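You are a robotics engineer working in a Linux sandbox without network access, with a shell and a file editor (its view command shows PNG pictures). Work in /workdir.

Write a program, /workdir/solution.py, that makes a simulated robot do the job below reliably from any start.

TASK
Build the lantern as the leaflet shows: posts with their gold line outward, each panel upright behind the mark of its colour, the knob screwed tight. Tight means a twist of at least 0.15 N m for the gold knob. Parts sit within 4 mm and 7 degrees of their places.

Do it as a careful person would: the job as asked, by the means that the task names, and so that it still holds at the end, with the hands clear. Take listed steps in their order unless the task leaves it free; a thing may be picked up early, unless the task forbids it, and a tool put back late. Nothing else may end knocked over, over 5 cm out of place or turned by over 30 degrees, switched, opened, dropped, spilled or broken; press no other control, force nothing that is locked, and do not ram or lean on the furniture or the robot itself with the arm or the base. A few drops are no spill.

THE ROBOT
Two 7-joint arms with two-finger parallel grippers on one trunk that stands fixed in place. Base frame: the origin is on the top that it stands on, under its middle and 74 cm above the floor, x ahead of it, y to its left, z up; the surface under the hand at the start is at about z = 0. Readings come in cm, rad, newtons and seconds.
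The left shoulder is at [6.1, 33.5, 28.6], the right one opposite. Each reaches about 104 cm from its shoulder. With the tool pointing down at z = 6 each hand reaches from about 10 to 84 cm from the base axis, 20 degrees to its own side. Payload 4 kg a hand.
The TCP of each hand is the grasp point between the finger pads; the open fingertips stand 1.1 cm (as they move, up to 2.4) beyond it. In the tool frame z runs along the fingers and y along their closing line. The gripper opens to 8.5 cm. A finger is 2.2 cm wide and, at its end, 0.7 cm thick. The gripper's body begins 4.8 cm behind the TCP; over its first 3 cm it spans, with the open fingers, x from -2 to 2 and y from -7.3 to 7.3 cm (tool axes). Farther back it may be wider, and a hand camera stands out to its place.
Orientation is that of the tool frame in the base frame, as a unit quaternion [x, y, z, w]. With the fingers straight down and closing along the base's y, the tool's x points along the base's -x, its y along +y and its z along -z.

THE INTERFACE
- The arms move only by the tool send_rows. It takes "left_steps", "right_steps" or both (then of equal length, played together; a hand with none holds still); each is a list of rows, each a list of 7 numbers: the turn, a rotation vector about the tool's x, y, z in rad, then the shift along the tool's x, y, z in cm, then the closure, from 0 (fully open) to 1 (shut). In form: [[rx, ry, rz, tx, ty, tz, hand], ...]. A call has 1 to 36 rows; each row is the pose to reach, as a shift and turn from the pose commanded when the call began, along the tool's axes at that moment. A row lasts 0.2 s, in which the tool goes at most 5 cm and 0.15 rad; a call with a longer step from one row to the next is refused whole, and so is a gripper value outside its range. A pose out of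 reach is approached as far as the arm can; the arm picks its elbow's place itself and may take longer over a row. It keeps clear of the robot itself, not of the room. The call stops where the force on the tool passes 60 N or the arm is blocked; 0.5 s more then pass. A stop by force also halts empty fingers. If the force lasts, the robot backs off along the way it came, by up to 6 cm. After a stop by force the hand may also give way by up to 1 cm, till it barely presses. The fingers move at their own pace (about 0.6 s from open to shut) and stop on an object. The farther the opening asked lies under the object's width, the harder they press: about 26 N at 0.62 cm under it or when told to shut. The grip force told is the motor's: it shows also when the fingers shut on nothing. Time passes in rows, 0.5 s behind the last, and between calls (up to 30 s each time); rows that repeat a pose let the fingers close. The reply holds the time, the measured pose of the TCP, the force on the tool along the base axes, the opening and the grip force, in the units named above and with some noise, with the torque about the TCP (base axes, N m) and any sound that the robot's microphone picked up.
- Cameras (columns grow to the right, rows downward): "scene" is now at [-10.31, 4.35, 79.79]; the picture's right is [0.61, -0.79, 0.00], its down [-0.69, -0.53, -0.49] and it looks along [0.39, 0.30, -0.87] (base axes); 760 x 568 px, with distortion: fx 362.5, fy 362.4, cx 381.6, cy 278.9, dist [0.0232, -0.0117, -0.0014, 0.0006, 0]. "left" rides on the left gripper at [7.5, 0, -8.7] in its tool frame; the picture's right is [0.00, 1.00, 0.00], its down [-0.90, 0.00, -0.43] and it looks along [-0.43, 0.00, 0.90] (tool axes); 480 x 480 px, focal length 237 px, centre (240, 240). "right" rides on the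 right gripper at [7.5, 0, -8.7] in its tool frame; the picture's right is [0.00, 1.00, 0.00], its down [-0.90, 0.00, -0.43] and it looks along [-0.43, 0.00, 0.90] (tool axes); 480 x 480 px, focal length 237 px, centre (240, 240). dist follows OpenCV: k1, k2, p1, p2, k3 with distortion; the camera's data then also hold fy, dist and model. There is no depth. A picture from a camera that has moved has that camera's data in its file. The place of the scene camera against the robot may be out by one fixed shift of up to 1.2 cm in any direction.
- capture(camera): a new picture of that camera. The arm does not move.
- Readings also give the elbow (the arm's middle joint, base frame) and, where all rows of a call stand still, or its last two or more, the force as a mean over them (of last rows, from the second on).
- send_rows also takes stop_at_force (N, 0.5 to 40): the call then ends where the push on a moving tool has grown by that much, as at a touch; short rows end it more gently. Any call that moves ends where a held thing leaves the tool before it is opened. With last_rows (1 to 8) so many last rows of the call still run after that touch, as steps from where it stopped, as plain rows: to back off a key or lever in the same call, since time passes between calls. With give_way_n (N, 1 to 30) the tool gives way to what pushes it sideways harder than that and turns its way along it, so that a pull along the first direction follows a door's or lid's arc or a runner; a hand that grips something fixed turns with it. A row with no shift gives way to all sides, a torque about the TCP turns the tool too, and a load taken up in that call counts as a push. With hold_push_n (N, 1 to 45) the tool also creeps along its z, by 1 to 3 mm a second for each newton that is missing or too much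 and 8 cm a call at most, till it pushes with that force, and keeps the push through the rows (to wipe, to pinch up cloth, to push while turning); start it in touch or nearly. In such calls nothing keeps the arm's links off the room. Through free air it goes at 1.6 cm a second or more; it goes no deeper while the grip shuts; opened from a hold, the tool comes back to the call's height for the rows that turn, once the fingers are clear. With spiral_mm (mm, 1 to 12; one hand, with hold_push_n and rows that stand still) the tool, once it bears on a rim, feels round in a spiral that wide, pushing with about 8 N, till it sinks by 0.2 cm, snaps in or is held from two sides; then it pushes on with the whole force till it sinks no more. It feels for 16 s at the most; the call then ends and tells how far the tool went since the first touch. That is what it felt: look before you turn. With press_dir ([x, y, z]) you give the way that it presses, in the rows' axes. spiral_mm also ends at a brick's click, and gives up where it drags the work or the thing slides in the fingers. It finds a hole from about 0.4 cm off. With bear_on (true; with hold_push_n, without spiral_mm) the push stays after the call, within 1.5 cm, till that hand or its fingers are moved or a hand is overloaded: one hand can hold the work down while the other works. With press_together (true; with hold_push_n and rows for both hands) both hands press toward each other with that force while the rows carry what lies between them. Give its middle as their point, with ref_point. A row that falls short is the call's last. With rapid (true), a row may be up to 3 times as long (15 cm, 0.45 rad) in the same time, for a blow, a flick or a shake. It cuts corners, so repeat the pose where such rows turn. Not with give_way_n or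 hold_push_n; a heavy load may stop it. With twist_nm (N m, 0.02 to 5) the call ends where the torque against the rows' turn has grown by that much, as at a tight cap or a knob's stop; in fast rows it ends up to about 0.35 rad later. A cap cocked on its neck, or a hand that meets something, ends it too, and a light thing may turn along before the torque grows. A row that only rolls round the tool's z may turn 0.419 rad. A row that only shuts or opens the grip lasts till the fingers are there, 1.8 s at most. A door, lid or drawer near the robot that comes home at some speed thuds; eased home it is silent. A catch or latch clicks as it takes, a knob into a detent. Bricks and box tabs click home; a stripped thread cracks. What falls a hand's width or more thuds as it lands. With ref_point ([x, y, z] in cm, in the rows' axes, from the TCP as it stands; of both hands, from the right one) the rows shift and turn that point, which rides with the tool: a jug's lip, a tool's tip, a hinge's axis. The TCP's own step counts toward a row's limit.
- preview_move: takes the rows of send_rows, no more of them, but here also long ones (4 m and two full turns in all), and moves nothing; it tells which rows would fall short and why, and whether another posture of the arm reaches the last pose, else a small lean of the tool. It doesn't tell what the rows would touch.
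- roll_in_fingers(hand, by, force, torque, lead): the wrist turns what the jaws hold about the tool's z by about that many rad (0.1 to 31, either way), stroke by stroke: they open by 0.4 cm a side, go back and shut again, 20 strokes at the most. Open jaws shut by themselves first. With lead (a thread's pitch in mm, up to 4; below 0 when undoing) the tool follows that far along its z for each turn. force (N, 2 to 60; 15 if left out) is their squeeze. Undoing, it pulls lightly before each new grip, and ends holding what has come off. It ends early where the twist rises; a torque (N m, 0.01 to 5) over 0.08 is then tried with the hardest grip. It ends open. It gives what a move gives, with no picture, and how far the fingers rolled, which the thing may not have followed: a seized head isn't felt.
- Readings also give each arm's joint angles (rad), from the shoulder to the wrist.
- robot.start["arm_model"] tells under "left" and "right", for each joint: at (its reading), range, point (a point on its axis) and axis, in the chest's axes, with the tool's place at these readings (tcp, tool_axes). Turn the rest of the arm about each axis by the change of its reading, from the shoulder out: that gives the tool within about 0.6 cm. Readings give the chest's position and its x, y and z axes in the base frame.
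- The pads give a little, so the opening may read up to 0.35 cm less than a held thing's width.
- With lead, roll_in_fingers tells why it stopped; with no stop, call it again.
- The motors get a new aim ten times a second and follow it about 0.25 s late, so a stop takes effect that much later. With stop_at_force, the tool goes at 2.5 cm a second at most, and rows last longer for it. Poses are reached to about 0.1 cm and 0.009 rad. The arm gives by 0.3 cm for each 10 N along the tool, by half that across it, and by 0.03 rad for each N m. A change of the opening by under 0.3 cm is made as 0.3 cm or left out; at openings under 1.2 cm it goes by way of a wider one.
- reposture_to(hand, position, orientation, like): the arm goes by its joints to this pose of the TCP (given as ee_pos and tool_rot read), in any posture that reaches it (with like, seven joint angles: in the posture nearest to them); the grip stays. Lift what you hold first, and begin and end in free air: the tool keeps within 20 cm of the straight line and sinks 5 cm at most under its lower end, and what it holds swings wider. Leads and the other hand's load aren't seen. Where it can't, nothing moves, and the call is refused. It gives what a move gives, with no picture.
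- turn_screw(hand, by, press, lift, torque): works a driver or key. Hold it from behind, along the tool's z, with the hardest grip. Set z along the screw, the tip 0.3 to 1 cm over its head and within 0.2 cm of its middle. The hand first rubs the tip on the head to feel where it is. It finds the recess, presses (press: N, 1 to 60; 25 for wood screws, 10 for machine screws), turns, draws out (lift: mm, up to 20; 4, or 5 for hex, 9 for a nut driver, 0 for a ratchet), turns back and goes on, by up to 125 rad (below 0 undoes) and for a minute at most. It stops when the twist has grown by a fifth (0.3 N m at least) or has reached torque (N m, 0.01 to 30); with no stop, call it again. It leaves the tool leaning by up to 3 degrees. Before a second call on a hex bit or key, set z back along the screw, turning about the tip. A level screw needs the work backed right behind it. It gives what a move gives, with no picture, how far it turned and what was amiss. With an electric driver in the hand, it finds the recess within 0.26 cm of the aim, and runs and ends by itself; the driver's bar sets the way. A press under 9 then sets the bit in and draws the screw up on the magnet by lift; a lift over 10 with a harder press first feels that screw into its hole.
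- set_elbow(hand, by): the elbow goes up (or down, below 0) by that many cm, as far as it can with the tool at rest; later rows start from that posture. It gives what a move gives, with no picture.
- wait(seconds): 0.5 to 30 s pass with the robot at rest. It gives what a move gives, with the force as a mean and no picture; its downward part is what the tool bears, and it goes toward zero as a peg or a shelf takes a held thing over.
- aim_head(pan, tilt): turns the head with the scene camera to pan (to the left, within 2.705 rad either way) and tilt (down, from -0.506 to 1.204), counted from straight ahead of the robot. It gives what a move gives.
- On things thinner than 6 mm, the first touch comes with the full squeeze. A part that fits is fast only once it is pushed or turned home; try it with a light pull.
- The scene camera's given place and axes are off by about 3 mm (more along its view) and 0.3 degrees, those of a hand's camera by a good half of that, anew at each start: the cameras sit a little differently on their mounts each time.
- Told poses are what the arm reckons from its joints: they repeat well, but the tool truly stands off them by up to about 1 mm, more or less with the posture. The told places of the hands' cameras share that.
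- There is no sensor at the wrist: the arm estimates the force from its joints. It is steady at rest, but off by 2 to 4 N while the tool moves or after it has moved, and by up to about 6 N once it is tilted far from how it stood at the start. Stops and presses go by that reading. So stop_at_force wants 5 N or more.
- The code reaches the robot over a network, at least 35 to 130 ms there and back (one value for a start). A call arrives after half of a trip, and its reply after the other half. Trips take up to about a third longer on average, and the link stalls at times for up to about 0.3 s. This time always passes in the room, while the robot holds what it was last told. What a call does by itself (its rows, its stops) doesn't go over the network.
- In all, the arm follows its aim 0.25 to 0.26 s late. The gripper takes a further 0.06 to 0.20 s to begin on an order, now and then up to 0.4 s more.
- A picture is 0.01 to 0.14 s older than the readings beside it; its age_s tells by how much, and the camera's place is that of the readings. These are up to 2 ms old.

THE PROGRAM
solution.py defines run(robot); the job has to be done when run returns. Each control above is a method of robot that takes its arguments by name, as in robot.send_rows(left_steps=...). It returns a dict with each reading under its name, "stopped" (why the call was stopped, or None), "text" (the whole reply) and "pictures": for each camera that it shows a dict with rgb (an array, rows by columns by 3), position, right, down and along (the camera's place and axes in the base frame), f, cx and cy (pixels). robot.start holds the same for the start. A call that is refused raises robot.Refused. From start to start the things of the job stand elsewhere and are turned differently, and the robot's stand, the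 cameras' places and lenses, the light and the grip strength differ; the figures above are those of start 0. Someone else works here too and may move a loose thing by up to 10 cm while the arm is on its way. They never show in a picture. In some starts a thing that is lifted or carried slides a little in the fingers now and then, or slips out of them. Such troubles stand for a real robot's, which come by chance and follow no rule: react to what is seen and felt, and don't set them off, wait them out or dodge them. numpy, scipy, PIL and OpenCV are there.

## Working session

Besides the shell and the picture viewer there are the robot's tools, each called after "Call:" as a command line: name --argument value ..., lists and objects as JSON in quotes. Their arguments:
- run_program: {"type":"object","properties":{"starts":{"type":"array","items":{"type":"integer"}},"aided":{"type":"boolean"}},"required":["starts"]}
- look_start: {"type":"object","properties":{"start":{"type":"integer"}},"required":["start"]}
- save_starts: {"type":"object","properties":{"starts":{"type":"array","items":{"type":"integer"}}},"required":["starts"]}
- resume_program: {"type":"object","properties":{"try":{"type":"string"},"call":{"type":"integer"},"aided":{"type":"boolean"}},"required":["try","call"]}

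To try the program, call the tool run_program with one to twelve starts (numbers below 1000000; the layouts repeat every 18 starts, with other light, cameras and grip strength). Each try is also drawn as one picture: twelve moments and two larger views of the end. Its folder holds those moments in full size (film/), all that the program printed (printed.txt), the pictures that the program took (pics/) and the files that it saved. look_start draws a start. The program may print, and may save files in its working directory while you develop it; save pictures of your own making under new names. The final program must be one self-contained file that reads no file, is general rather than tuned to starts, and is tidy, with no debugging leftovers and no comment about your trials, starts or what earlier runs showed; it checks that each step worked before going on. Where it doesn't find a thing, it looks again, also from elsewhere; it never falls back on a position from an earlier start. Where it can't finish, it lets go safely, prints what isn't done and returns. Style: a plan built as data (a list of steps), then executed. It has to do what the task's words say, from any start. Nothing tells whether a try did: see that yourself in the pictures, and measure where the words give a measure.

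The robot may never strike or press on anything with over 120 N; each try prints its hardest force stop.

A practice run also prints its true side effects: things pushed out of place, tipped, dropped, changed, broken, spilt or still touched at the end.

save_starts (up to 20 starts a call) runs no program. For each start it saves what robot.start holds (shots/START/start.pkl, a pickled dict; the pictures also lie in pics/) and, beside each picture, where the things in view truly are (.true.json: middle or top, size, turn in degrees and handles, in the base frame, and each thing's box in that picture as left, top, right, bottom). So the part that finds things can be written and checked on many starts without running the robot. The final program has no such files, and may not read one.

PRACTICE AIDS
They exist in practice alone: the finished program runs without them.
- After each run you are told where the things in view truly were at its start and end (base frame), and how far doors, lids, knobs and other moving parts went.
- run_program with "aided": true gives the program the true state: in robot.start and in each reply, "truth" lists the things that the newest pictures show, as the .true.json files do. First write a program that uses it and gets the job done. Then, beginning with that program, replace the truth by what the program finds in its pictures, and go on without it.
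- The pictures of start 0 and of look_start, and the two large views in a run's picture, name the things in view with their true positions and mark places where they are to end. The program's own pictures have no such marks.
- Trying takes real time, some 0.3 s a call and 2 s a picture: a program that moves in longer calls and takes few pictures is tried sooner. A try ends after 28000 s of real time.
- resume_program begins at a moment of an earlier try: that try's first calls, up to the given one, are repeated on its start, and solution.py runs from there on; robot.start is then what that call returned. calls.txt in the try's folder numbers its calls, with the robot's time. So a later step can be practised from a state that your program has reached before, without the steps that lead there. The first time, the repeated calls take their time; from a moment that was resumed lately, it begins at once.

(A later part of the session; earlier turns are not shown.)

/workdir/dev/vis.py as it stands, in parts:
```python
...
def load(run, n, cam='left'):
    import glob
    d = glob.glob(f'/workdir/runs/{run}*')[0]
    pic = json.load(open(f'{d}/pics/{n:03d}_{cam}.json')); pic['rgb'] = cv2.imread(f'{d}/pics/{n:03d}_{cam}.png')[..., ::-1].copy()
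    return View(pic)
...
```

```bash
cd /workdir; cat src/f_room.py
```

```text
# ---------------------------------------------------------------- moving about and looking

KINDS = ["leaflet", "roof", "foot", "crown", "post rack", "carton", "panel rack", "lamp", "knob"]
BYSTANDERS, SMALL = ["column", "mast", "leaflet", "carton"], ["lamp", "knob"]
CONTENTS = {"post rack": ("post", POST_SLOTS), "panel rack": ("panel", PANEL_SLOTS)}

# Views from high up: bearing from the arm's base in degrees, distance, lean in degrees.
FIRST_VIEWS = [(100, 30, 0), (65, 30, 0), (55, 36, 30), (25, 36, 30), (20, 30, 0), (-25, 30, 0), (-70, 24, 0)]
FURTHER_VIEWS = [(bearing, distance, 20) for distance in (66, 50) for bearing in (55, 40, 25, 70, 10, 90, -15)]
GLANCES = np.array(list(product((0, 6, -6, 15, -15), (0, 6, -6, 15, -15), (0, 5))))
# How far a pose may be off along and about its axes.
ON_TABLE, NEARLY, ANYHOW = (0.5, 0.5, 0, 0, 0, 0.05), (0.12, 0.12, 0.3, 0.02, 0.02, 0.03), (0.5, 0.5, 0.5, 0.06, 0.06, 0.06)
MOUNT_PLAY = (0.2, 0.2, 0.2, 0.004, 0.004, 0.004)


class Observer:
    """Knows where the things are, and takes the hand and its camera round among them."""

    def __init__(self, robot):
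        self.robot = robot
        self.arm, self.idle = Arm(robot, "left"), Arm(robot, "right")
        self.chain = self.arm.chain
        self.mount = np.zeros(6)
        self.things, self.lost, self.overview, self.marks = [], [], [], []
        self.load = self.foot_pose = None

    def all(self, kind):
        return [thing for thing in self.things if thing.kind == kind]

    def the(self, kind):
        return self.all(kind)[0]

    def standing(self, but=()):
        """The things that are not in the hand."""
        return [thing for thing in self.things if thing not in but and not (self.load and thing in self.load.part.group)]

    def space(self, without=None):
        """The room left by the things, the wall behind the leaflet and the other arm."""
        pose, joints, _ = self.idle.chain.forward(self.idle.angles)
        fixed = [tube(pose[:3, 3], joints[5], 10)]
        for leaflet in self.all("leaflet"):
            fixed.append(moved(leaflet.pose, np.array(list(product([-12], range(-60, 61, 3), range(0, 70, 3))))))
        return Space(self.chain, np.concatenate(fixed), self.standing(without.group if without else ()))

    def travel(self, pose, angles=None):
        """Takes the hand to a pose in free air, round everything known."""
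        space = self.space()
        angles = space.follow([(pose, self.arm.opening)])[1] if angles is None else angles
        if angles is None:
            raise NoWay("a place is out of the arm's reach")
        at = self.arm.angles
        route = space.route(at, self.chain.exact(pose, angles), self.arm.opening, self.load)
        for stop in route:
            for between in np.linspace(at, stop, int(abs(stop - at)[:6].max()) + 2)[1:-1]:
                self.arm.swing(between)
            self.arm.swing(stop, pose if stop is route[-1] else None)
            at = stop

    def picture(self, of_load=False):
        """A picture from here; a held part is masked out unless it is what is looked at."""
        picture = Picture(self.robot.capture(camera="left")["pictures"]["left"], self.arm.pose, self.arm.opening, self.mount)
        if self.load and not of_load:
            self.load.part.move_to(self.arm.pose @ self.load.pose)
            picture.free = picture.without([self.load.part], margin=4)
        return picture

    def view(self, poses):
        """A picture from the first of some poses that the arm can get to, as a list of one or none."""
        for pose in poses:
            with suppress(NoWay):
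                self.travel(pose)
                return [self.picture()]
        return []

    def high_view(self, bearing, distance, lean):
        place = shift(*self.chain.base, 42 if distance < 45 else 34) @ spin(Z, bearing * DEG) @ shift(distance)
        return self.view([place @ pointing_down(0, lean * DEG) @ spin(Z, 0.5)])

    def side_view(self, place, side, height, offset=0):
        """A picture of a place from above, with the camera toward one side of it."""
        out = place[:2] - self.chain.base
        ahead = np.r_[out / norm(out), 0]
        return self.view(shift(*(place[:2] + out * (np.clip(norm(out), *span) / norm(out) - 1)), height + up)
                         @ spin(np.cross(ahead, Z), lean * DEG) @ spin(Z, side + turn) @ shift(offset) @ pointing_down(np.pi, 0)
                         for span, lean in (((24, 64), 0), ((32, 72), 20), ((40, 55), 0))
                         for up in (0, 6) for turn in (0, 0.45, -0.45))

    def glances(self, worth, count, of_load=False):
        """A picture from here, and from those free places near by where an imagined picture is worth the most."""
        space, start, near, here = self.space(), self.arm.aim, self.arm.angles, self.picture(of_load)
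        least = min(1.5, 0.8 * min(space.room(near, self.arm.opening, self.load)))

        def free(way):
            for step in np.linspace(way, 0, int(norm(way)), endpoint=False):
                pose = shift(*step) @ start
                angles = self.chain.reach(pose, near)
                if angles is None or min(space.room(self.chain.exact(pose, angles), self.arm.opening, self.load)) < least:
                    return False
            return True

        ways = []
        for way in sorted(GLANCES, key=lambda way: -worth(here.imagined(shift(*way) @ start)) * np.exp(-norm(way) / 15)):
            if len(ways) < count and all(norm(way - other) > 5.5 for other in ways) and free(way):
                ways.append(way)
        pictures = [here]
        for way in filter(np.any, ways):
            self.arm.go(shift(*way) @ start)
            pictures.append(self.picture(of_load))
            self.arm.go(start)
        return pictures

    def close_views(self, things):
        return self.glances(lambda picture: len(visible_edges(picture, things, self.standing())[0]), 2)

    def load_view(self):
        """A picture of the held part with the bare table behind it, as if taken from here."""
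        points = np.concatenate([moved(self.load.pose, self.load.part.shape.skin[::3]) + way for way in (X, -X, Y, -Y)])

        def bare(picture):
            eye = picture.pose[:3, 3]
            rays = moved(inv(picture.eye), points) @ picture.pose[:3, :3].T
            behind = eye + rays * eye[2] / np.maximum(-rays[:, 2:], 1)
            return picture.shows(behind, self.standing()).mean() ** 3

        return self.glances(bare, 1, of_load=True)[-1].imagined(self.arm.pose)

    def views_round(self, place, height, offset):
        return [picture for side in (0.4, 2.0, 3.5, 5.1) for picture in self.side_view(place, side, height, offset)]

    def find(self, thing, pictures, middle, radius, fallen=False):
        """Searches for a thing round a place, by its colours and then its edges; tells whether it was found."""
        others, tried = self.standing(thing.group), []

        def edges():
            return fit(thing, pictures, others + thing.group, 2 * np.array(ANYHOW if fallen else ON_TABLE), shift(*thing.middle),
                       reaches=(10, 8, 6, 4, 2) if thing.kind in (*BYSTANDERS, "panel") else (6, 4, 3, 2, 1.5), members=[thing])

        for score, pose in (search_fallen if fallen else search)(thing, pictures, others, middle, radius):
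            if score > (0.04 if fallen else 0.35) and len(tried) < 6 and all(norm((pose - other)[:3]) > 1.5 for *_, other in tried):
                thing.move_to(pose)
                tried.append((score, edges(), thing.pose))
        score, share, pose = max(tried, key=lambda one: one[0] + one[1], default=(0, 0, thing.pose))
        thing.move_to(pose)
        if tried and len(thing.shape.rests) > 1 and not fallen:
            sides = turns(shift(*moved(pose, thing.shape.bulk)[:2]), 12)
            share = best_fit(thing, [pose] + [side @ rest for side in sides for rest in thing.shape.rests], edges)
        return score + share > (0.5 if fallen else 0.7 if thing.kind in BYSTANDERS else 1.05)

    def locate(self, thing, pictures):
        """Fits a thing that rests somewhere to pictures; unless it fits very well, searches round about as well."""
        firm = [member for member in thing.group if member is thing or member.kind != "panel"]

        def merit():
            share = fit(thing, pictures, self.standing(), ON_TABLE, shift(*thing.middle), members=firm)
            return share * (agreement(firm, pictures, self.standing()) > 0)

        before = thing.pose
        if merit() < 0.8:
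            best_fit(thing, [thing.pose] + ([thing.pose] if self.find(thing, pictures, thing.place, 13) else []), merit)
            nudges = [shift(*way[:3, 0]) for way in turns(spin(Z, heading(thing.pose)), 4)]
            if best_fit(thing, [thing.pose] + [nudge @ thing.pose for nudge in nudges], merit) < 0.4:
                thing.move_to(before)
                raise Trouble(f"the {thing.kind} is not where it was")

    def evidence(self, part, pictures):
        """Fits a part that is nearly where it is believed to be; tells how well its edges and colours bear that out."""
        around = self.standing(part.group) + part.group
        share = fit(part, pictures, around, NEARLY, shift(*part.middle), reaches=(4, 3, 2, 1.5), members=[part])
        return share + agreement([part], pictures, around) / 2

    def fit_in_rack(self, part, pictures):
        """Measures how a part stands or leans in its slot; gives the share of its edges seen."""
        leans, play = ((0, 0.05, -0.05), (0.2, 0.05, 0, 0.03, 0, 0.005)) if part.kind == "panel" else ((0,), (0.2, 0.2, 0, 0, 0, 0.02))
        return best_fit(part, [part.pose @ spin(X, lean) for lean in leans],
                        lambda: fit(part, pictures, self.things, play, reaches=(4, 3, 2, 1.5)))

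    def print_match(self, part, pictures):
        """How well a post's gold line or a panel's picture is seen where the part's pose has it."""
        others, found = self.standing([part]), []
        for picture in pictures:
            eye = moved(inv(part.pose), picture.pose[:3, 3])
            if part.kind == "post" and eye[0] > 0.15 * norm(eye):
                strips = moved(part.pose, np.array([[(0.6, y, z) for y in np.linspace(-0.3, 0.3, 9)] for z in np.arange(4, 11, 0.5)]))
                strips = strips[picture.shows(strips[:, 4], others)]
                found += list((picture.sample(picture.pixels(strips)) @ (0, 1, -1)).max(1) / 100) if len(strips) else []
            if part.kind == "panel":
                sign, spots = PANEL_PRINTS[part.colour]
                spots = moved(part.pose, np.array([(x * np.sign(eye[1]), 0.2 * np.sign(eye[1]), z) for x, z in spots]))
                spots = spots[picture.shows(spots, others)]
                found += list(sign * self.colour_at(spots, [picture], []) @ (1, -1, 0) + (sign < 0)) if len(spots) else []
        return np.median(found or [0.25])

    def tell_apart(self, part, poses, pictures, play):
        """Finds which of some poses of a part agrees best with its edges and its print; gives the share of edges seen."""
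        def edges():
            return fit(part, pictures, self.standing([part]) + [part], play, part.pose @ shift(*part.shape.solid.middle), reaches=(3, 2, 1.5))

        best_fit(part, poses, lambda: edges() + self.print_match(part, pictures))
        return edges()

    def examine(self, part):
        """Measures a part that may lie any way from close by; tells whether it is there."""
        pictures = self.views_round(part.middle, part.middle[2] + 17, 4)
        fit(part, pictures, self.standing([part]) + [part], ANYHOW, shift(*part.middle), reaches=(8, 5, 3, 2))
        poses = [part.pose @ change for change in part.shape.likenesses]
        share = self.tell_apart(part, poses + [part.shape.laid_flat(pose) for pose in poses], pictures, ANYHOW)
        part.settle()
        return share > (0.55 if part.kind == "panel" else 0.4) and agreement([part], pictures, self.standing([part]) + [part]) > 0

    def colour_at(self, points, pictures, around):
        """The logarithms of red, green and blue at those points that the pictures show."""
        shown = [(picture, points[picture.shows(points, around)]) for picture in pictures]
        colours = [picture.sample(picture.pixels(some[:, None]))[:, 0] for picture, some in shown if len(some)]
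        if not colours:
            raise Trouble("a colour can't be seen")
        return np.log(np.concatenate(colours) + 4)

    def red_or_cream(self, patches, pictures):
        """Sorts six patches of points into three red and three cream ones."""
        reds = np.array([np.median(self.colour_at(patch, pictures, self.standing()) @ (1, -1, 0)) for patch in patches])
        if np.diff(np.sort(reds)).argmax() != 2:
            raise Trouble("red and cream can't be told apart")
        return ["red" if red > np.median(reds) else "cream" for red in reds]

    def look_again(self):
        """Checks from high up that each thing is still where it was, and looks for the lost parts."""
        self.arm.grip(OPEN)
        self.overview = [picture for view in FIRST_VIEWS for picture in self.high_view(*view)]
        for thing in self.standing():
            if not thing.holder and thing.kind not in BYSTANDERS:
                with suppress(Trouble):
                    self.locate(thing, self.overview)
        while self.lost:
            self.find_lost()

    def lose(self, part, likely):
        """Notes that a part is no longer known to be anywhere, with the (pose, holder) pairs where it may be."""
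        part.put_on(None)
        for thing in part.group:
            self.things.remove(thing)
        part.haunts += [(holder, inv(holder.pose) @ pose if holder else pose) for pose, holder in likely]
        self.lost.append(part)

    def find_lost(self):
        """Looks for the part lost last: in its haunts, then round where it was last seen, then everywhere."""
        part = self.lost[-1]
        last, pictures = part.pose, self.views_round(part.middle, 30, 7)
        likely = [(holder.pose @ pose if holder else pose, holder) for holder, pose in part.haunts]
        leans = [np.eye(4)] + [spin(axis, lean) for axis in (X, Y) for lean in (0.1, -0.1, 0.2, -0.2) if part.kind in ("post", "panel")]

        def sightings():
            yield pictures, 22
            yield pictures + self.overview, 60
            yield pictures + [picture for view in FURTHER_VIEWS for picture in self.high_view(*view)], 60

        if not (best_fit(part, [pose @ lean for lean in leans for pose, _ in likely], lambda: self.evidence(part, pictures)) > 0.75
                or any(self.find(part, some, last[:3, 3], radius, fallen) and (not fallen or self.examine(part))
                       for some, radius in sightings() for fallen in (False, True))):
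            part.move_to(last)
            raise Trouble(f"the {part.kind} is lost")
        self.things += self.lost.pop().group
        part.settle()
        for pose, holder in likely:
            if part.is_near(pose):
                part.move_to(pose)
                part.put_on(holder)

    # ---- steps

    def park_idle_arm(self):
        """Draws the right hand up and back, out of the left arm's way."""
        pose = shift(z=36 - self.idle.aim[2, 3]) @ self.idle.aim
        self.idle.go(pose)
        out = pose[:2, 3] - self.idle.chain.base
        self.idle.go(shift(*(out * (20 / norm(out) - 1))) @ pose)

    def survey(self):
        """Finds every thing, going to further views while one is missing."""
        self.arm.go(shift(z=max(0, 38 - self.arm.aim[2, 3])) @ self.arm.aim)
        self.arm.grip(OPEN)
        self.things = [Thing("column", shift(*self.chain.base)), Thing("mast", np.eye(4))]
        self.overview = [picture for view in FIRST_VIEWS for picture in self.high_view(*view)]
        for view in [*FURTHER_VIEWS, None]:
            for kind in KINDS:
                if not self.all(kind):
                    thing = Thing(kind, np.eye(4))
                    content, slots = CONTENTS.get(kind, (None, []))
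                    for slot in slots:
                        Thing(content, slot, thing)
                    areas = [(foot.place, 35) for foot in self.all("foot") if kind in SMALL] + [(self.chain.base + (35, 10), 68)]
                    if any(self.find(thing, self.overview, *area) for area in areas):
                        self.things += thing.group
            missing = [kind for kind in KINDS if kind not in BYSTANDERS and not self.all(kind)]
            if not missing:
                return
            self.overview += self.high_view(*view) if view else []
        raise Trouble("not found: " + ", ".join(missing))

    def read_foot(self):
        """Corrects the camera's mount from views all round the foot, and reads the marks' colours."""
        foot = self.the("foot")
        out = foot.place[:2] - self.chain.base
        pictures = [picture for side, height in ((2.4, 27), (0.8, 27), (-0.8, 27), (-2.4, 27), (-2.4, 36), (0.8, 36))
                    for picture in self.side_view(foot.place, np.arctan2(out[1], out[0]) + side, height)]
        if len(pictures) < 3:
            raise Trouble("the foot can't be seen from enough sides")
        self.locate(foot, pictures)
        fit(foot, pictures, self.things, ON_TABLE, mount_play=MOUNT_PLAY)
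        self.foot_pose = foot.pose
        mark = np.array([(7.24, y, FOOT_TOP) for y in (-1, 0, 1)])
        self.marks = self.red_or_cream([moved(foot.pose @ side, mark) for side in SIDES], pictures)

    def both_sides(self, rack, across):
        """Measures a rack in pictures from two opposite sides."""
        pictures = [picture for side in (across, across + np.pi)
                    for picture in self.side_view(rack.place, heading(rack.pose) + side, 24, offset=4)]
        self.locate(rack, pictures)
        return pictures

    def read_posts(self):
        """Finds the side of each post that bears the gold line."""
        rack = self.the("post rack")
        pictures = self.both_sides(rack, 0)
        for post in rack.load:
            self.tell_apart(post, turns(post.pose, 2), pictures, (0.1, 0.1, 0, 0, 0, 0.02))

    def read_panels(self):
        """Tells the red panels from the cream ones."""
        rack = self.the("panel rack")
        pictures = self.both_sides(rack, np.pi / 2)
        for panel in rack.load:
            self.fit_in_rack(panel, pictures)
        faces = np.array(list(product((-2.2, -1.8, 1.8, 2.2), (-0.3, 0.3), range(3, 10))))
        colours = self.red_or_cream([moved(panel.pose, faces) for panel in rack.load], pictures + self.overview)
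        for panel, colour in zip(rack.load, colours):
            panel.colour = colour
```

```bash
cd /workdir; sed -n 1,260p src/g_build.py
```

```text
# ---------------------------------------------------------------- handling the parts

Load = namedtuple("Load", "part pose move home holder")
Fitting = namedtuple("Fitting", "kind colour seats descent")
# Heights above the place where a part is let go: from where it comes down, where it meets the rim if it
# misses, and below which it finds the rest of its way alone; fall is how far it then still has to slide.
Descent = namedtuple("Descent", "drop entry free fall", defaults=[0])

ON_TO_TOP, INTO_RACK = Descent(3, 0, 0.7), Descent(12.5, 1.6, 0.8)
POKES = [(0, 0)] + [(r * np.cos(a), r * np.sin(a)) for r, n in ((0.1, 4), (0.2, 8), (0.33, 10), (0.48, 12))
                    for a in np.arange(n) * 2 * np.pi / n]
LEANING = 0.3
IN_HAND = (0.3, 0.05, 0.5, 0.005, 0.04, 0.02)
THREAD_PITCH_MM, SNUG_NM, TIGHT_NM, LAST_TURN = 1.0, 0.12, 0.2, 0.7


class Builder(Observer):
    """Takes the parts to their places."""

    def __init__(self, robot):
        super().__init__(robot)
        self.way_out = None
        self.variety = 0
        self.grid = np.array(list(product(range(-90, 91, 2), range(-90, 91, 2), [0]))) + np.r_[self.chain.base, 0]

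    def moves(self, parts, places, handling, drop):
        return choose_moves(parts, places, handling, drop, self.space, self.variety) if parts and all(places) else []

    # ---- taking up

    def look_at(self, part):
        """Measures a part that is about to be gripped."""
        pictures, bearer = self.close_views([part]), part.holder or part
        try:
            self.locate(bearer, pictures)
        except Trouble:
            self.lose(bearer, [(bearer.pose, None)])
            raise
        slot = part.pose
        if part.holder and part.holder.kind in CONTENTS and self.fit_in_rack(part, pictures) < 0.4:
            self.lose(part, [(slot, part.holder)])
            raise Trouble(f"the {part.kind} is not in its slot")

    def approach(self, move):
        """Brings the open fingers round a part; gives up if it is no longer where the grip was planned for."""
        part, planned = move.part, move.part.pose
        ready = planned @ move.grasp @ shift(z=-BACK_OFF)
        self.travel(ready, self.chain.reach(ready, move.pick_angles))
        self.arm.grip(move.handling.opening)
        self.look_at(part)
        if part.shape.repeat == 0 and tilt(part.pose) < 0.1:
            part.move_to(shift(*part.place) @ spin(Z, heading(planned)))
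        change = unscrew(inv(planned) @ part.pose)
        if norm(change[:3]) > 0.8 or norm(change[3:]) > 0.1:
            return False
        self.way_out = ready[:3, 3]
        self.arm.go(part.pose @ move.grasp, step=1.0, stop_at_force=15)
        return True

    def pinch(self, move):
        self.arm.grip(0)
        width = move.handling.width
        if not max(width - 0.8, width / 2) < self.arm.width < width + 0.3:
            self.arm.grip(move.handling.opening)
            raise Trouble(f"the fingers did not close on the {move.part.kind} as expected")

    def take(self, move, drop):
        """Grips a part, lifts it and brings it over its goal."""
        part = move.part
        self.pinch(move)
        along_pads = unscrew(inv(self.arm.pose) @ part.pose @ move.grasp) * (1, 0, 1, 0, 1, 0)
        held = screw(along_pads) @ inv(move.grasp)
        if move.handling.lying:
            across = moved(held, part.shape.solid.corners)[:, 1]
            held = shift(y=-(across.min() + across.max()) / 2) @ held
        self.load = Load(part, held, move, part.pose, part.holder)
        self.arm.held = self.arm.width
        part.put_on(None)
        part.haunts.clear()
        self.way_out = self.arm.aim[:3, 3] + move.handling.rise * Z
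        up = part.pose[:3, 2] if tilt(part.pose) < LEANING else Z
        self.arm.go(shift(*up * min(2.5, move.handling.rise / 2)) @ self.arm.aim, step=0.7)
        self.back_out()
        above = shift(z=drop) @ move.goal @ move.grasp
        self.travel(above, self.chain.reach(above, move.place_angles))

    def back_out(self):
        """Leaves a tight place by the way that the hand came."""
        place, self.way_out = self.way_out, None
        if place is not None:
            self.arm.go_to(place)

    # ---- setting down

    def measure_load(self):
        """Corrects where the held part sits in the fingers; a change as small as the picture's blur is half believed."""
        part, picture, tool = self.load.part, self.load_view(), self.arm.pose
        before = tool @ self.load.pose

        def merit():
            return fit(part, [picture], [part], IN_HAND, tool, reaches=(5, 3, 2, 1.5))

        slides = [shift(z=-slide) @ before for slide in np.arange(0, 2.9, 0.4)]
        if best_fit(part, slides[:3], merit, favour=0.1) < 0.42:
            swings = [tool @ spin(Y, swing * DEG) @ self.load.pose for swing in range(-40, 41, 3)]
            best_fit(part, [part.pose] + slides[3:] + swings, merit, favour=0.2)
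        change = unscrew(inv(before) @ part.pose)
        part.move_to(before @ screw(change * (0.5 + 0.5 * ramp(norm(change[:3]), 0.15, 0.4))))
        self.load = self.load._replace(pose=inv(tool) @ part.pose)

    def lower(self, goal, descent):
        """Brings the held part straight down to its place, feeling for the way in where it catches."""
        self.way_out = self.arm.aim[:3, 3]
        reached = deepest = descent.entry + 0.2
        middle, poke = np.zeros(2), 0
        while poke < len(POKES):
            if reached > descent.entry - 1.5:
                self.arm.go_to(self.way_out)
                self.measure_load()
                reached = max(reached, descent.entry + 0.2)
            line = shift(*(middle + POKES[poke])) @ goal @ inv(self.load.pose)
            if (norm(unscrew(inv(line) @ self.arm.aim)[3:]) > 0.12
                    and self.space().access(line, self.load.move.handling, descent.drop)[1] is None):
                raise Trouble(f"the {self.load.part.kind} has turned in the fingers")
            self.arm.go(shift(z=reached + 0.6) @ line)
            self.arm.line(shift(z=0 if descent.fall else -0.8) @ line, step=0.1, stop_at_force=7)
            reached = (self.arm.pose @ self.load.pose)[2, 3] - goal[2, 3]
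            if reached < descent.free:
                return
            self.arm.go(shift(z=reached + 0.6) @ line)
            if -0.45 < reached - descent.entry < 1:
                self.load = self.load._replace(pose=inv(line) @ shift(z=descent.entry - reached) @ line @ self.load.pose)
                reached = descent.entry
            if reached < deepest - 0.5:
                middle, poke, deepest = middle + POKES[poke], 0, reached
            poke += 1
        raise Trouble(f"the {self.load.part.kind} does not go into its place")

    def hand_over(self, goal, holder):
        """Notes that the held part now stands at its goal."""
        load, self.load, self.arm.held = self.load, None, 0
        load.part.move_to(goal)
        load.part.put_on(holder)
        self.way_out = (self.arm.aim @ shift(z=-BACK_OFF))[:3, 3]

    def let_go(self, goal, holder=None):
        """Opens the fingers, at first so little that a tall part can come to rest between them."""
        openings = self.arm.width + 0.5, self.load.move.handling.opening
        self.hand_over(goal, holder)
        for opening in openings:
            self.arm.grip(opening)
        self.back_out()

    def check_seated(self, part):
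        """Measures a part that has been let go against its seat."""
        pictures = self.close_views([part])
        self.locate(part.holder, pictures)
        seat = part.pose
        evidence = self.evidence(part, pictures)
        miss = unscrew(inv(seat) @ part.pose)
        part.move_to(seat)
        if evidence < 0.45 or norm(miss[:3]) > 0.4 or norm(miss[3:]) > 7 * DEG:
            self.lose(part, [(seat, part.holder)])
            raise Trouble(f"the {part.kind} does not sit in its place")

    # ---- moving a part to where it can be gripped well

    def rooms(self, part, rest, places):
        """How much bare table there would be round each point of a part, its resting pose shifted to each of some places."""
        bare = cKDTree(moved(part.pose, part.shape.skin) * (1, 1, 0)).query(self.grid)[0] < 3
        for picture in self.overview:
            v, u, seen = picture.cells(self.grid, picture.free)
            bare |= seen & (picture.maps[v, u, 0] > 0.5)
        taken = cKDTree(np.r_[self.grid[~bare], self.space(part).points * (1, 1, 0)])
        return taken.query(thinned(moved(rest, part.shape.skin) * (1, 1, 0), 1) + places[:, None])[0]

    def bare_spots(self, part, rest, span, count):
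        """A resting pose of a part shifted to places on the bare table, the roomiest and nearest first."""
        distances = norm(self.grid[:, :2] - self.chain.base, axis=1)
        grid = self.grid[(distances >= span[0]) & (distances <= span[1])]
        rooms = self.rooms(part, rest, grid).min(1)
        costs = np.where(rooms > 1.5, norm(grid - part.middle, axis=1) / 5 - np.minimum(rooms, 12), np.inf)
        spots = []
        for i in np.argsort(costs):
            if len(spots) < count and costs[i] < costs.min() + 1 + self.variety and all(norm(grid[i] - spot) > 5 for spot in spots):
                spots.append(grid[i])
        return [shift(*spot) @ rest for spot in spots]

    def stands(self, part, span):
        """Where a part may be stood for a new grip, as (places, holder, descent); each try starts with another."""
        stands = []
        if part.kind != "panel":
            spots = self.bare_spots(part, spin(Z, heading(part.pose)), span, 4)
            stands.append(([turns(spot, 1 if part.kind == "foot" else 12) for spot in spots], None, ON_TO_TOP))
        for rack in self.all(part.kind + " rack"):
            slots = [rack.pose @ slot for slot in CONTENTS[rack.kind][1]]
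            free = [slot for slot in slots if all(norm(slot[:3, 3] - other.place) > 2 for other in self.all(part.kind))]
            stands.append(([[pose] for slot in free for pose in turns(slot, 4 if part.kind == "post" else 2)], rack, INTO_RACK))
        return stands[::-1] if self.variety % 2 else stands

    def beds(self, part):
        """Poses in which a part may be laid for a new grip; a panel goes on the post rack, its top jutting out."""
        if part.kind == "panel":
            flat = shift(-PANEL_HEIGHT / 2 - 1.8, 0, POST_RACK[2] + 0.2) @ spin(Y, np.pi / 2) @ spin(Z, np.pi / 2)
            return [bed for k, side in enumerate(turns(self.the("post rack").pose, 4))
                    for bed in turns(side @ shift(POST_RACK[k % 2] / 2) @ flat, 2)]
        if part.kind not in FLAT_GRIPS or tilt(part.pose) < LEANING:
            return []
        flat = shift(*-part.middle[:2]) @ part.shape.laid_flat(part.pose, on_side=True)
        return [bed for side in turns(np.eye(4), 8) for bed in self.bare_spots(part, side @ flat, (34, 62), 2)]

    def regrip(self, part, onward, span):
        """The first of one or two moves after which onward finds a move for the part; with holder and descent."""
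        def first(goals, handlings, holder, descent):
            found = (self.moves([part], [goals], handling, descent.drop) for handling in handlings)
            return next(((moves[0], holder, descent) for moves in found if moves), None)

        def leads_on(pose, test):
            before, part.pose = part.pose, pose
            found, part.pose = test(), before
            return found

        def stand_up():
            return next(filter(None, (first(goals, REGRIPS[part.kind], *rest) for goals, *rest in stands)), None)

        stands = [([pose for place in places if leads_on(place[0], onward) for pose in place], *rest)
                  for places, *rest in self.stands(part, span)]
        if plan := stand_up():
            return plan
        for test in (onward, stand_up):
            if beds := [bed for bed in self.beds(part) if leads_on(bed, test)]:
                if plan := first(beds, REGRIPS[part.kind] + FLAT_GRIPS[part.kind], None, ON_TO_TOP):
                    return plan
        return None

    def set_aside(self, part, onward, span=(32, 55)):
        """Brings a part one move nearer to where it can be gripped well; tells whether there is such a move."""
        for _ in range(3):
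            if not (plan := self.regrip(part, onward, span)):
                return False
            move, holder, descent = plan
            if self.approach(move):
                self.take(move, descent.drop)
                self.lower(move.goal, descent)
                self.let_go(move.goal, holder)
                if part.kind != "post" and (holder or part.kind != "panel"):
                    self.look_at(part)
                elif not self.examine(part):
                    self.lose(part, [(move.goal, holder)])
                    raise Trouble(f"the {part.kind} did not stay where it was put")
                return True
        raise Trouble(f"the {part.kind} keeps moving")

    def plan_push(self, part):
        """A move that pushes a part over the table to where it can be gripped, or None."""
        ways = np.array([side[:3, 0] * length for side in turns(np.eye(4), 24) for length in (3, 5, 8, 11)])
        rooms, space = self.rooms(part, part.pose, ways), self.space(part)

        def helps(way):
            gaps = [part.gaps(self.things, shift(*step[:2], 0.4) @ part.pose).min() for step in np.linspace(0, way, 15)]
```

```bash
cd /workdir; sed -n 260,500p src/g_build.py; cat src/z_dev.py
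```

```text
            gaps = [part.gaps(self.things, shift(*step[:2], 0.4) @ part.pose).min() for step in np.linspace(0, way, 15)]
            return min(gaps) > min(gaps[0], 0.3) - 0.3 and any(
                space.access(shift(*way) @ part.pose @ grasp.pose, handling, handling.rise)[1] is not None
                for handling in REGRIPS[part.kind] + FLAT_GRIPS.get(part.kind, []) for grasp in grasps(handling))

        order = np.argsort(norm(ways, axis=1) / 3 - np.minimum(rooms.min(1), 5) - np.minimum(rooms, 5).mean(1))
        good = (ways[i] for i in order if np.median(rooms[i]) > 1.5 and helps(ways[i]))
        return next((move for way in good for move in pushes(part, way, self.space(), space)), None)

    def push_out(self, part):
        """Pushes a part that is too near something to be gripped; tells whether there is a way to."""
        if part.holder or not (move := self.plan_push(part)):
            return False
        self.arm.grip(0)
        if self.approach(move):
            self.arm.line(move.goal @ move.grasp, step=0.2, stop_at_force=10)
            part.move_to(self.arm.pose @ inv(move.grasp))
            self.way_out = (self.arm.aim @ shift(z=-BACK_OFF))[:3, 3]
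            self.back_out()
            self.lose(part, [])
            self.find_lost()
        return True

    def bring(self, fitting):
        """Takes the next loose part of a kind, a fallen one first, down into a free seat; gives the seat's pose."""
        foot, descent = self.the("foot"), fitting.descent
        parts = [part for part in self.all(fitting.kind) if part.holder is not foot and part.colour == fitting.colour]
        taken = [inv(foot.pose) @ part.pose for part in foot.load if part.kind == fitting.kind]
        seats = [poses for poses, mark in zip(fitting.seats, self.marks)
                 if fitting.colour in (None, mark) and all(norm((poses[0] - pose)[:3, 3]) > 2 for pose in taken)]

        def moves_for(*some):
            places = [[shift(z=descent.fall) @ foot.pose @ pose for pose in poses] for poses in seats]
            return self.moves(some, places, HANDLING[fitting.kind], descent.drop)

        for _ in range(7):
            fallen = [part for part in parts if tilt(part.pose) > LEANING]
            for some in (fallen, [part for part in parts if part not in fallen]):
                if (moves := moves_for(*some)) or any(self.set_aside(part, partial(moves_for, part)) for part in some):
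                    break
            else:
                if any(map(self.push_out, parts)):
                    continue
                self.lose(parts[0], [(parts[0].pose, parts[0].holder)])
                raise Trouble(f"no grip takes the {fitting.kind} off its place")
            if moves and self.approach(moves[0]):
                goal = inv(foot.pose) @ moves[0].goal
                self.take(moves[0], descent.drop)
                if self.foot_has_moved():
                    self.travel(shift(z=descent.drop) @ foot.pose @ goal @ moves[0].grasp)
                    self.foot_has_moved()
                self.lower(foot.pose @ goal, descent)
                return shift(z=-descent.fall) @ foot.pose @ goal
        raise Trouble(f"the {fitting.kind} can't be taken up")

    def foot_has_moved(self):
        """Looks past the held part at the foot; as that hides much, a small change is only partly believed."""
        foot = self.the("foot")
        self.locate(foot, self.close_views([foot]))
        change = unscrew(inv(self.foot_pose) @ foot.pose)
        clear = norm(change[:3]) > 0.35 or norm(change[3:]) > 0.05
        self.foot_pose = self.foot_pose @ screw(change * (1 if clear else 0.2))
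        foot.move_to(self.foot_pose)
        return clear

    # ---- the knob

    def roll(self, knob, by, torque):
        """Rolls the knob down its thread; tells whether it has met that torque."""
        met = self.arm.call("roll_in_fingers", None, hand=self.arm.side, by=by, force=15, lead=THREAD_PITCH_MM, torque=torque)
        self.arm.closure = 1 - self.arm.opening / OPEN
        sunk = self.arm.reply["fingers rolled"] / (2 * np.pi) * THREAD_PITCH_MM / 10
        knob.move_to(shift(z=max(KNOB_SEAT - knob.place[2], -sunk)) @ knob.pose)
        return met

    def turn_home(self, move):
        """Gives the knob its last turn, bearing down on it so that the lantern stays put."""
        self.arm.grip(move.handling.opening)
        if self.arm.angles[6] > 0:
            self.arm.go(self.arm.aim @ spin(Z, -1.5))
        self.pinch(move)
        self.arm.rows([self.arm.aim @ spin(Z, LAST_TURN * part) for part in ramp(np.arange(24), 5, 20)], hold_push_n=9)
        self.arm.grip(move.handling.opening)

    # ---- getting over troubles

    def put_back(self):
        load = self.load
        above = shift(z=load.move.handling.rise) @ load.home @ load.move.grasp
        self.travel(above, self.chain.reach(above, load.move.pick_angles))
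        self.lower(load.home, INTO_RACK if load.holder else ON_TO_TOP)
        self.let_go(load.home, load.holder)

    def free_hand(self):
        """Gets the hand high up with nothing in it."""
        if self.arm.held:
            with suppress(Slipped):
                self.back_out()
                self.put_back()
        if self.load:
            load, self.load = self.load, None
            load.part.move_to(self.arm.pose @ load.pose)
            foot = self.the("foot")
            seats = [foot.pose @ poses[0] for fitting in FITTINGS if fitting.kind == load.part.kind for poses in fitting.seats]
            under = [shift(z=seat[2, 3] - load.move.goal[2, 3]) @ load.move.goal for seat in seats
                     if norm((seat - load.move.goal)[:2, 3]) < 0.5]
            self.lose(load.part, [(load.home, load.holder)] + [(seat, foot) for seat in under])
        self.back_out()
        with suppress(Trouble):
            self.withdraw()

    def recover(self):
        self.variety += 1
        self.free_hand()
        if self.things:
            self.look_again()

    def give_up(self):
        """Sets down whatever is still held, gently, and draws the hand back."""
        with suppress(Trouble):
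            self.free_hand()
        with suppress(Trouble):
            if self.arm.held:
                self.arm.line(shift(z=-(self.arm.aim @ self.load.pose)[2, 3]) @ self.arm.aim, step=0.3, stop_at_force=7)
                self.let_go(self.arm.pose @ self.load.pose)
            self.withdraw()

    # ---- steps

    def position_foot(self):
        """Moves the foot by its rod if it stands too near the arm or too far from it to build on."""
        foot = self.the("foot")
        if not 25 < norm(foot.place[:2] - self.chain.base) < 62:
            self.look_again()
            if not self.set_aside(foot, lambda: True, (27, 60)):
                raise NoWay("there is no room for the foot")
            self.read_foot()

    def assemble(self, fitting, number=1):
        """Sees to it that so many parts of a kind sit in their seats."""
        foot = self.the("foot")
        while sum(part.kind == fitting.kind and part.colour == fitting.colour for part in foot.load) < number:
            seat = self.bring(fitting)
            part = self.load.part
            self.let_go(seat, foot)
            self.check_seated(part)

    def screw_knob(self, fitting):
        """Starts the knob on the rod's thread, runs it down, turns it tight and tries that it holds."""
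        foot, knob = self.the("foot"), self.the("knob")
        if knob.holder is foot:
            moves = self.moves([knob], [[knob.pose]], HANDLING["knob"], 1)
            if not (moves and self.approach(moves[0])):
                raise Trouble("the knob can't be reached")
            move = moves[0]
        else:
            seat = self.bring(fitting)
            move = self.load.move
            self.hand_over(seat, foot)
        if not any(self.roll(knob, 4 * np.pi, SNUG_NM) for _ in range(6)):
            self.back_out()
            self.check_seated(knob)
            raise Trouble("the knob turns without getting tight")
        for _ in range(3):
            self.turn_home(move)
            if tight := self.roll(knob, 0.3, TIGHT_NM):
                break
        self.back_out()
        knob.move_to(foot.pose @ shift(z=KNOB_SEAT))
        self.check_seated(knob)
        if not tight:
            raise Trouble("the knob is not tight yet")

    def withdraw(self):
        self.arm.go(shift(z=max(0, 34 - self.arm.aim[2, 3])) @ self.arm.aim)


# ---------------------------------------------------------------- the plan

# Seats are in the foot's frame. A panel is let go while the fingers at its edges are still above the posts.
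LAMP = Fitting("lamp", None, [turns(shift(z=FOOT_TOP), 18)], Descent(20, ROD_TOP - FOOT_TOP, 1.5))
POST = Fitting("post", None, [[corner @ shift(z=FOOT_TOP - TENON)] for corner in CORNERS], Descent(5, TENON, 0.7))
RED_PANEL = Fitting("panel", "red", [turns(side @ shift(6.235, 0, FOOT_TOP) @ spin(Z, np.pi / 2), 2) for side in SIDES],
                    Descent(10, 8.2, 3.0, 4.0))
CREAM_PANEL = RED_PANEL._replace(colour="cream")
CROWN = Fitting("crown", None, [turns(shift(z=CROWN_SEAT), 6)], Descent(9.5, ROD_TOP - CROWN_SEAT, 0.4))
ROOF = Fitting("roof", None, [turns(shift(z=ROOF_SEAT), 6)], Descent(7.5, ROD_TOP - ROOF_SEAT, 0.6))
KNOB = Fitting("knob", None, [turns(shift(z=ROD_TOP), 12)], ON_TO_TOP)
FITTINGS = [LAMP, POST, RED_PANEL, CROWN, ROOF, KNOB]

Step = namedtuple("Step", "name action arguments", defaults=[()])
PLAN = [
    Step("park the right arm", Builder.park_idle_arm),
    Step("find the parts", Builder.survey),
    Step("read the foot's marks", Builder.read_foot),
    Step("read the posts' gold lines", Builder.read_posts),
    Step("read the panels' colours", Builder.read_panels),
    Step("put the lamp over the rod", Builder.assemble, [LAMP]),
    Step("have the foot within easy reach", Builder.position_foot),
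    *(Step(f"set post {n}", Builder.assemble, [POST, n]) for n in range(1, 7)),
    *(Step(f"slide in red panel {n}", Builder.assemble, [RED_PANEL, n]) for n in range(1, 4)),
    *(Step(f"slide in cream panel {n}", Builder.assemble, [CREAM_PANEL, n]) for n in range(1, 4)),
    Step("put on the crown", Builder.assemble, [CROWN]),
    Step("put on the roof", Builder.assemble, [ROOF]),
    Step("screw the knob tight", Builder.screw_knob, [KNOB]),
    Step("take the hand clear", Builder.withdraw),
]
TRIES = 9


def carry_out(builder, step):
    """Does one step, getting over its troubles; tells whether it worked."""
    for attempt in range(TRIES):
        try:
            if attempt:
                builder.recover()
            step.action(builder, *step.arguments)
            builder.variety = 0
            return True
        except Trouble as trouble:
            print(f"{step.name}: {trouble}")
    return False


def run(robot):
    builder = Builder(robot)
    for index, step in enumerate(PLAN):
        if not carry_out(builder, step):
            builder.give_up()
            print("Not done:", "; ".join(rest.name for rest in PLAN[index:]))
            return
    print("The lantern is built.")

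# ======== dev logging
import pickle, traceback, time
np.set_printoptions(precision=3, suppress=True, linewidth=200)
_log = open('log.txt', 'w'); _pics = []; _truth = {}; _J = []
def log(*a): print(*a, file=_log, flush=True)
def _f(v, n=2): return '[' + ' '.join(('%.' + str(n) + 'f') % x for x in v) + ']'
_call = Arm.call; _n = [0]; _verbose = [False]
def call(self, control, aim, **kw):
    t0 = time.time()
    try:
        return _call(self, control, aim, **kw)
    finally:
        r = self.reply; _n[0] += 1
        extra = [l for l in r['text'].split('\n') if not l.startswith(('left', 'right', 'chest', 'head', 'time'))]
        extra = ['TOUCH' if 'changed by as much' in e else e for e in extra]
        if _verbose[0] or extra:
            log('   #%d' % _n[0], control[:4], 't%.0f' % r['time_s'], _f(self.pose[:3, 3]), 'e', _f((self.pose - aim)[:3, 3]) if aim is not None else '', 'F', _f(self.reading('wrist_force'), 0), 'w', self.width, *extra)
Arm.call = call
Job = Builder
_picture = Job.picture
def picture(self, *a, **k):
    cap = self.robot.capture; got = {}
    class R:
        def capture(s, **kw):
            got.update(cap(**kw)); return got
    real, self.robot = self.robot, R()
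    try: p = _picture(self, *a, **k)
    finally: self.robot = real
    _n[0] += 1
    d = dict(got['pictures']['left']); d['rgb'] = cv2.imencode('.png', d['rgb'])[1]
    p.index = len(_pics); p.truth = got.get('truth') or []
    _pics.append(dict(data=d, tool=self.arm.pose, width=self.arm.opening, truth=p.truth, mount=self.mount.copy(), call=_n[0],
        things=[(t.kind, t.pose, self.things.index(t.holder) if t.holder else -1, t.colour) for t in self.things], load=self.load and self.things.index(self.load.part)))
    return p
Job.picture = picture
def _err(thing, pictures):
    c = [t for p in pictures[-1:] for t in p.truth if t['name'].endswith(thing.kind)]
    if not c: return ''
    mid = moved(thing.pose, thing.shape.solid.middle)
    t = min(c, key=lambda t: norm(mid - t['centre']))
    rep = np.degrees(thing.shape.repeat) or 1e-9
    return 'T %s yaw %.1f tilt %s/%.0f' % (_f(t['centre'] - mid), (t['yaw'] - np.degrees(heading(thing.pose)) + rep / 2) % rep - rep / 2, t['tilt'], np.degrees(tilt(thing.pose)))
_fit = fit; _quiet = [False]
def fit(thing, pictures, *a, **kw):
    before = thing.pose
    share = _fit(thing, pictures, *a, **kw); _last[:] = [pictures]
    d = unscrew(inv(before) @ thing.pose)
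    if not _quiet[0]: log('  fit', thing.kind, [p.index for p in pictures][-2:], 's%.2f' % share, 'd', _f(d[:3]), _f(d[3:] * 1000, 0), 'z %.2f' % thing.place[2], _err(thing, pictures))
    return share
_best = best_fit; _last = []
def best_fit(thing, starts, merit, **kw):
    before = thing.pose; M = []; _quiet[0] = True
    try: r = _best(thing, starts, lambda: M.append(merit()) or M[-1], **kw)
    finally: _quiet[0] = False
    d = unscrew(inv(before) @ thing.pose)
    log('  best', thing.kind, [p.index for p in _last[0]][-2:], _f(sorted(M)[::-1][:3]), 'd', _f(d[:3]), _f(d[3:] * 1000, 0), 'z %.2f' % thing.place[2], _err(thing, _last[0]))
    return r
_fallen = search_fallen
def search_fallen(*a):
    r = _fallen(*a); log('  fallen', a[0].kind, *['%.2f %s %.0f' % (x[0], _f(x[1][:3, 3], 1), np.degrees(tilt(x[1]))) for x in r[:1]]); return r
_agreement = agreement
def agreement(*a):
    r = _agreement(*a)
    if r < 0.3: log('  agree', a[0][0].kind, '%.2f' % r)
    return r
_search = search
def search(*a):
    r = _search(*a); log('  search', a[0].kind, *['%.2f %s' % (x[0], _f(x[1][:3, 3], 1)) for x in r[:1]]); return r
_choose = choose_moves
def choose_moves(*a, **kw):
    t0 = time.process_time(); r = _choose(*a, **kw)
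    if r: log(' moves', a[0][0].kind, ['%.1f@%d' % (m.cost, round(np.degrees(np.arcsin(-m.grasp[2, 0])))) for m in r], 'q', *[_f(q) for m in r[:1] for q in (m.pick_angles, m.place_angles)], '%.1fs' % (time.process_time() - t0))
    return r
_pinch = Job.pinch
def pinch(self, move):
    W = []; g = self.arm.grip; self.arm.grip = lambda w: (g(w), W.append(self.arm.width))
    try: _pinch(self, move)
    finally: del self.arm.grip; log('  pinch', move.part.kind, 't%.0f' % self.arm.reply['time_s'], 'w', *W[:1], 'lean %.0f' % np.degrees(np.arcsin(-move.grasp[2, 0])), 'roll %.0f' % np.degrees(np.arcsin(move.grasp[2, 1])))
Job.pinch = pinch
def _wrap(name, verbose=False):
    f = getattr(Job, name)
    def g(self, *a, **kw):
        log(name.upper(), '#%d' % _n[0], *[x if isinstance(x, str) else x.kind for x in a if isinstance(x, (str, Thing, Fitting))]); _J[:] = [self]
        old, _verbose[0] = _verbose[0], verbose
        try: return f(self, *a, **kw)
        except Trouble as e:
            log('  TROUBLE', name, e); raise
        finally: _verbose[0] = old
    setattr(Job, name, g)
for _name in DEV_WRAP: _wrap(_name.rstrip('!'), _name.endswith('!'))
PLAN = [s._replace(action=getattr(Job, s.action.__name__)) for s in PLAN]
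_run = run
def run(robot):
    t0 = time.time()
    try: _run(robot)
    except Exception:
        log(traceback.format_exc()); print(traceback.format_exc()[-400:])
    log('END mount', _J and _J[0].mount, 'cpu %.0f wall %.0f rss %.0f' % (time.process_time(), time.time() - t0, __import__('resource').getrusage(0).ru_maxrss / 1e3))
    pickle.dump(_pics, open('pics.pkl', 'wb'))
```

```bash
cd /workdir; cat dev/patch_drop.py; cat dev/sum.sh dev/lg.sh; ls shots | head -30; python - <<'E'
import json,glob
for s in range(18):
    fs=glob.glob(f'shots/{s}/pics/*scene*.true.json')
    if not fs: continue
    d=json.load(open(fs[0]))
    th=d if isinstance(d,list) else d.get('things',d)
    print(s,[(t['name'],t.get('tilt'),t.get('centre')) for t in th if any(k in t['name'] for k in('knob','lamp','foot'))])
E
```

```text
DEV_WRAP = ['survey', 'read_foot', 'read_posts', 'set_aside!', 'assemble', 'lower', 'check_seated', 'recover', 'find_lost', 'examine', 'put_back', 'give_up']
PLAN = [s for s in PLAN if 'panel' not in s.name][:12] + PLAN[-1:]
_F = dict(mode=None, done=set(), rng=None)
_take, _rows, _swing, _grip = Builder.take, Arm.rows, Arm.swing, Arm.grip
def take(self, move, drop):
    if _F['rng'] is None:
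        _F['rng'] = np.random.default_rng(int(abs(self.mount).sum() * 1e6)); _F['odd'] = _F['rng'].integers(2)
    k = sum(p.kind == 'post' for p in self.the('foot').load)
    if move.part.kind == 'post' and k % 2 == _F['odd'] and k not in _F['done']:
        _F['done'].add(k); _F['mode'] = 'lift' if _F['rng'].random() < 0.35 else 'transit'
    _F['job'] = self
    try: _take(self, move, drop)
    finally: _F['mode'] = None
Builder.take = take
def _drop(arm, way):
    log('  INJECT', _F['mode'], _f(arm.pose[:3, 3])); _F['mode'] = None
    arm.closure = 1 - 3.0 / OPEN; arm.held = 0
    _rows(arm, [shift(*way * k) @ arm.aim for k in range(1, 5)])
    raise Slipped('injected')
def swing(self, angles, pose=None, halvings=2):
    rng = _F['rng']
    if _F['mode'] == 'transit' and self.held and (pose is not None or rng.random() < 0.5):
        at = self.angles; mid = at + (angles - at) * rng.uniform(0.1, 0.85)
        _swing(self, mid); way = (self.chain.forward(mid + 0.05 * (angles - at))[0] - self.chain.forward(mid)[0])[:3, 3]
        _drop(self, way / norm(way) * 0.7)
    if halvings < 2: log("  HALVED", halvings, _f(self.angles), _f(angles))
    _swing(self, angles, pose, halvings)
def rows(self, poses, **o):
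    rng = _F['rng']
    if _F['mode'] == 'lift' and self.held and len(poses) > 6:
        _rows(self, poses[:rng.integers(1, len(poses) - 1)]); _drop(self, np.r_[rng.normal(size=2) * 0.1, 0.4])
    return _rows(self, poses, **o)
def grip(self, width):
    _grip(self, width)
    if width == 0 and abs(self.aim[2, 2]) < 0.999 and self.aim[2, 3] < 9 and _F['done']:
        p = _F['job'].picture(); log('  GRIPPED', p.index, self.width, [(t['centre'], t['yaw'], t['tilt']) for t in p.truth if t['tilt'] > 3 and t['name'].endswith('post')])
Arm.swing, Arm.rows, Arm.grip = swing, rows, grip
#!/bin/bash
for r in /workdir/runs/$1*; do echo "== $(basename $r) touches $(grep -cE TOUCH $r/log.txt)" $(grep -E "TROUBLE|RECOVER|EXAMINE|FIND_LOST|SET_ASIDE|Traceback" $r/log.txt | sed 's/SET_ASIDE/aside/; s/  TROUBLE/!/' | cut -c1-90 | uniq | head -${2:-24}); done; date
#!/bin/bash
# compact log: lg.sh run
grep -vE "agree|search|best foot|(fit|best) (roof|crown|knob|panel rack|post rack|foot|lamp)|^ moves" runs/$1/log.txt | cut -c1-${2:-150}
0
1
10
11
12
13
14
15
16
17
18
19
2
20
21
22
24
26
27
28
29
3
30
33
36
37
38
39
4
40
0 [('lantern foot', 0, [24.7, 40.3, 9.9]), ('lantern lamp', 0, [7.3, 44.2, 2.4])]
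1 [('lantern foot', 0, [47.2, 51.0, 9.9]), ('lantern lamp', 0, [56.7, 39.3, 2.4])]
2 [('lantern foot', 0, [54.1, 48.0, 9.9]), ('lantern lamp', 0, [40.2, 50.8, 2.4])]
3 [('lantern foot', 0, [52.1, 47.7, 9.9]), ('lantern lamp', 0, [58.9, 62.2, 2.4])]
4 [('lantern foot', 0, [52.7, 44.1, 9.9]), ('lantern lamp', 0, [38.8, 52.9, 2.4])]
5 [('lantern foot', 0, [62.1, 51.7, 9.9]), ('lantern lamp', 0, [49.8, 62.7, 2.4])]
6 [('lantern foot', 0, [53.4, 48.0, 9.9]), ('lantern lamp', 0, [37.7, 60.4, 2.4])]
7 [('lantern foot', 0, [55.2, 49.8, 9.9]), ('lantern lamp', 0, [67.5, 87.1, 2.4])]
8 [('lantern foot', 0, [53.3, 53.6, 9.9]), ('lantern lamp', 0, [40.7, 66.3, 2.4])]
9 [('lantern foot', 0, [68.6, 61.6, 9.9]), ('lantern lamp', 0, [55.3, 48.0, 2.4])]
10 [('lantern foot', 0, [52.1, 47.8, 9.9]), ('lantern lamp', 0, [40.5, 63.9, 2.4]), ('gold knob', 90, [34.4, 53.4, 1.3])]
11 [('lantern foot', 0, [57.6, 51.2, 9.9]), ('lantern lamp', 0, [30.0, 65.9, 2.4])]
12 [('lantern foot', 0, [48.2, 48.4, 9.9]), ('lantern lamp', 0, [41.4, 62.0, 2.4]), ('gold knob', 90, [33.7, 55.1, 1.3])]
13 [('lantern foot', 0, [50.1, 48.5, 9.9]), ('lantern lamp', 0, [41.4, 65.9, 2.4]), ('gold knob', 0, [33.6, 58.2, 1.7])]
14 [('lantern foot', 0, [50.4, 49.4, 9.9]), ('lantern lamp', 0, [42.5, 64.9, 2.4])]
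15 [('lantern foot', 0, [56.8, 49.8, 9.9]), ('lantern lamp', 0, [39.5, 71.9, 2.4])]
16 [('lantern foot', 0, [47.1, 42.0, 9.9]), ('lantern lamp', 0, [43.4, 67.5, 2.4]), ('gold knob', 0, [38.1, 59.8, 1.7])]
17 [('lantern foot', 0, [56.3, 49.3, 9.9]), ('lantern lamp', 0, [36.3, 51.9, 2.4]), ('gold knob', 90, [41.8, 57.2, 1.3])]
```

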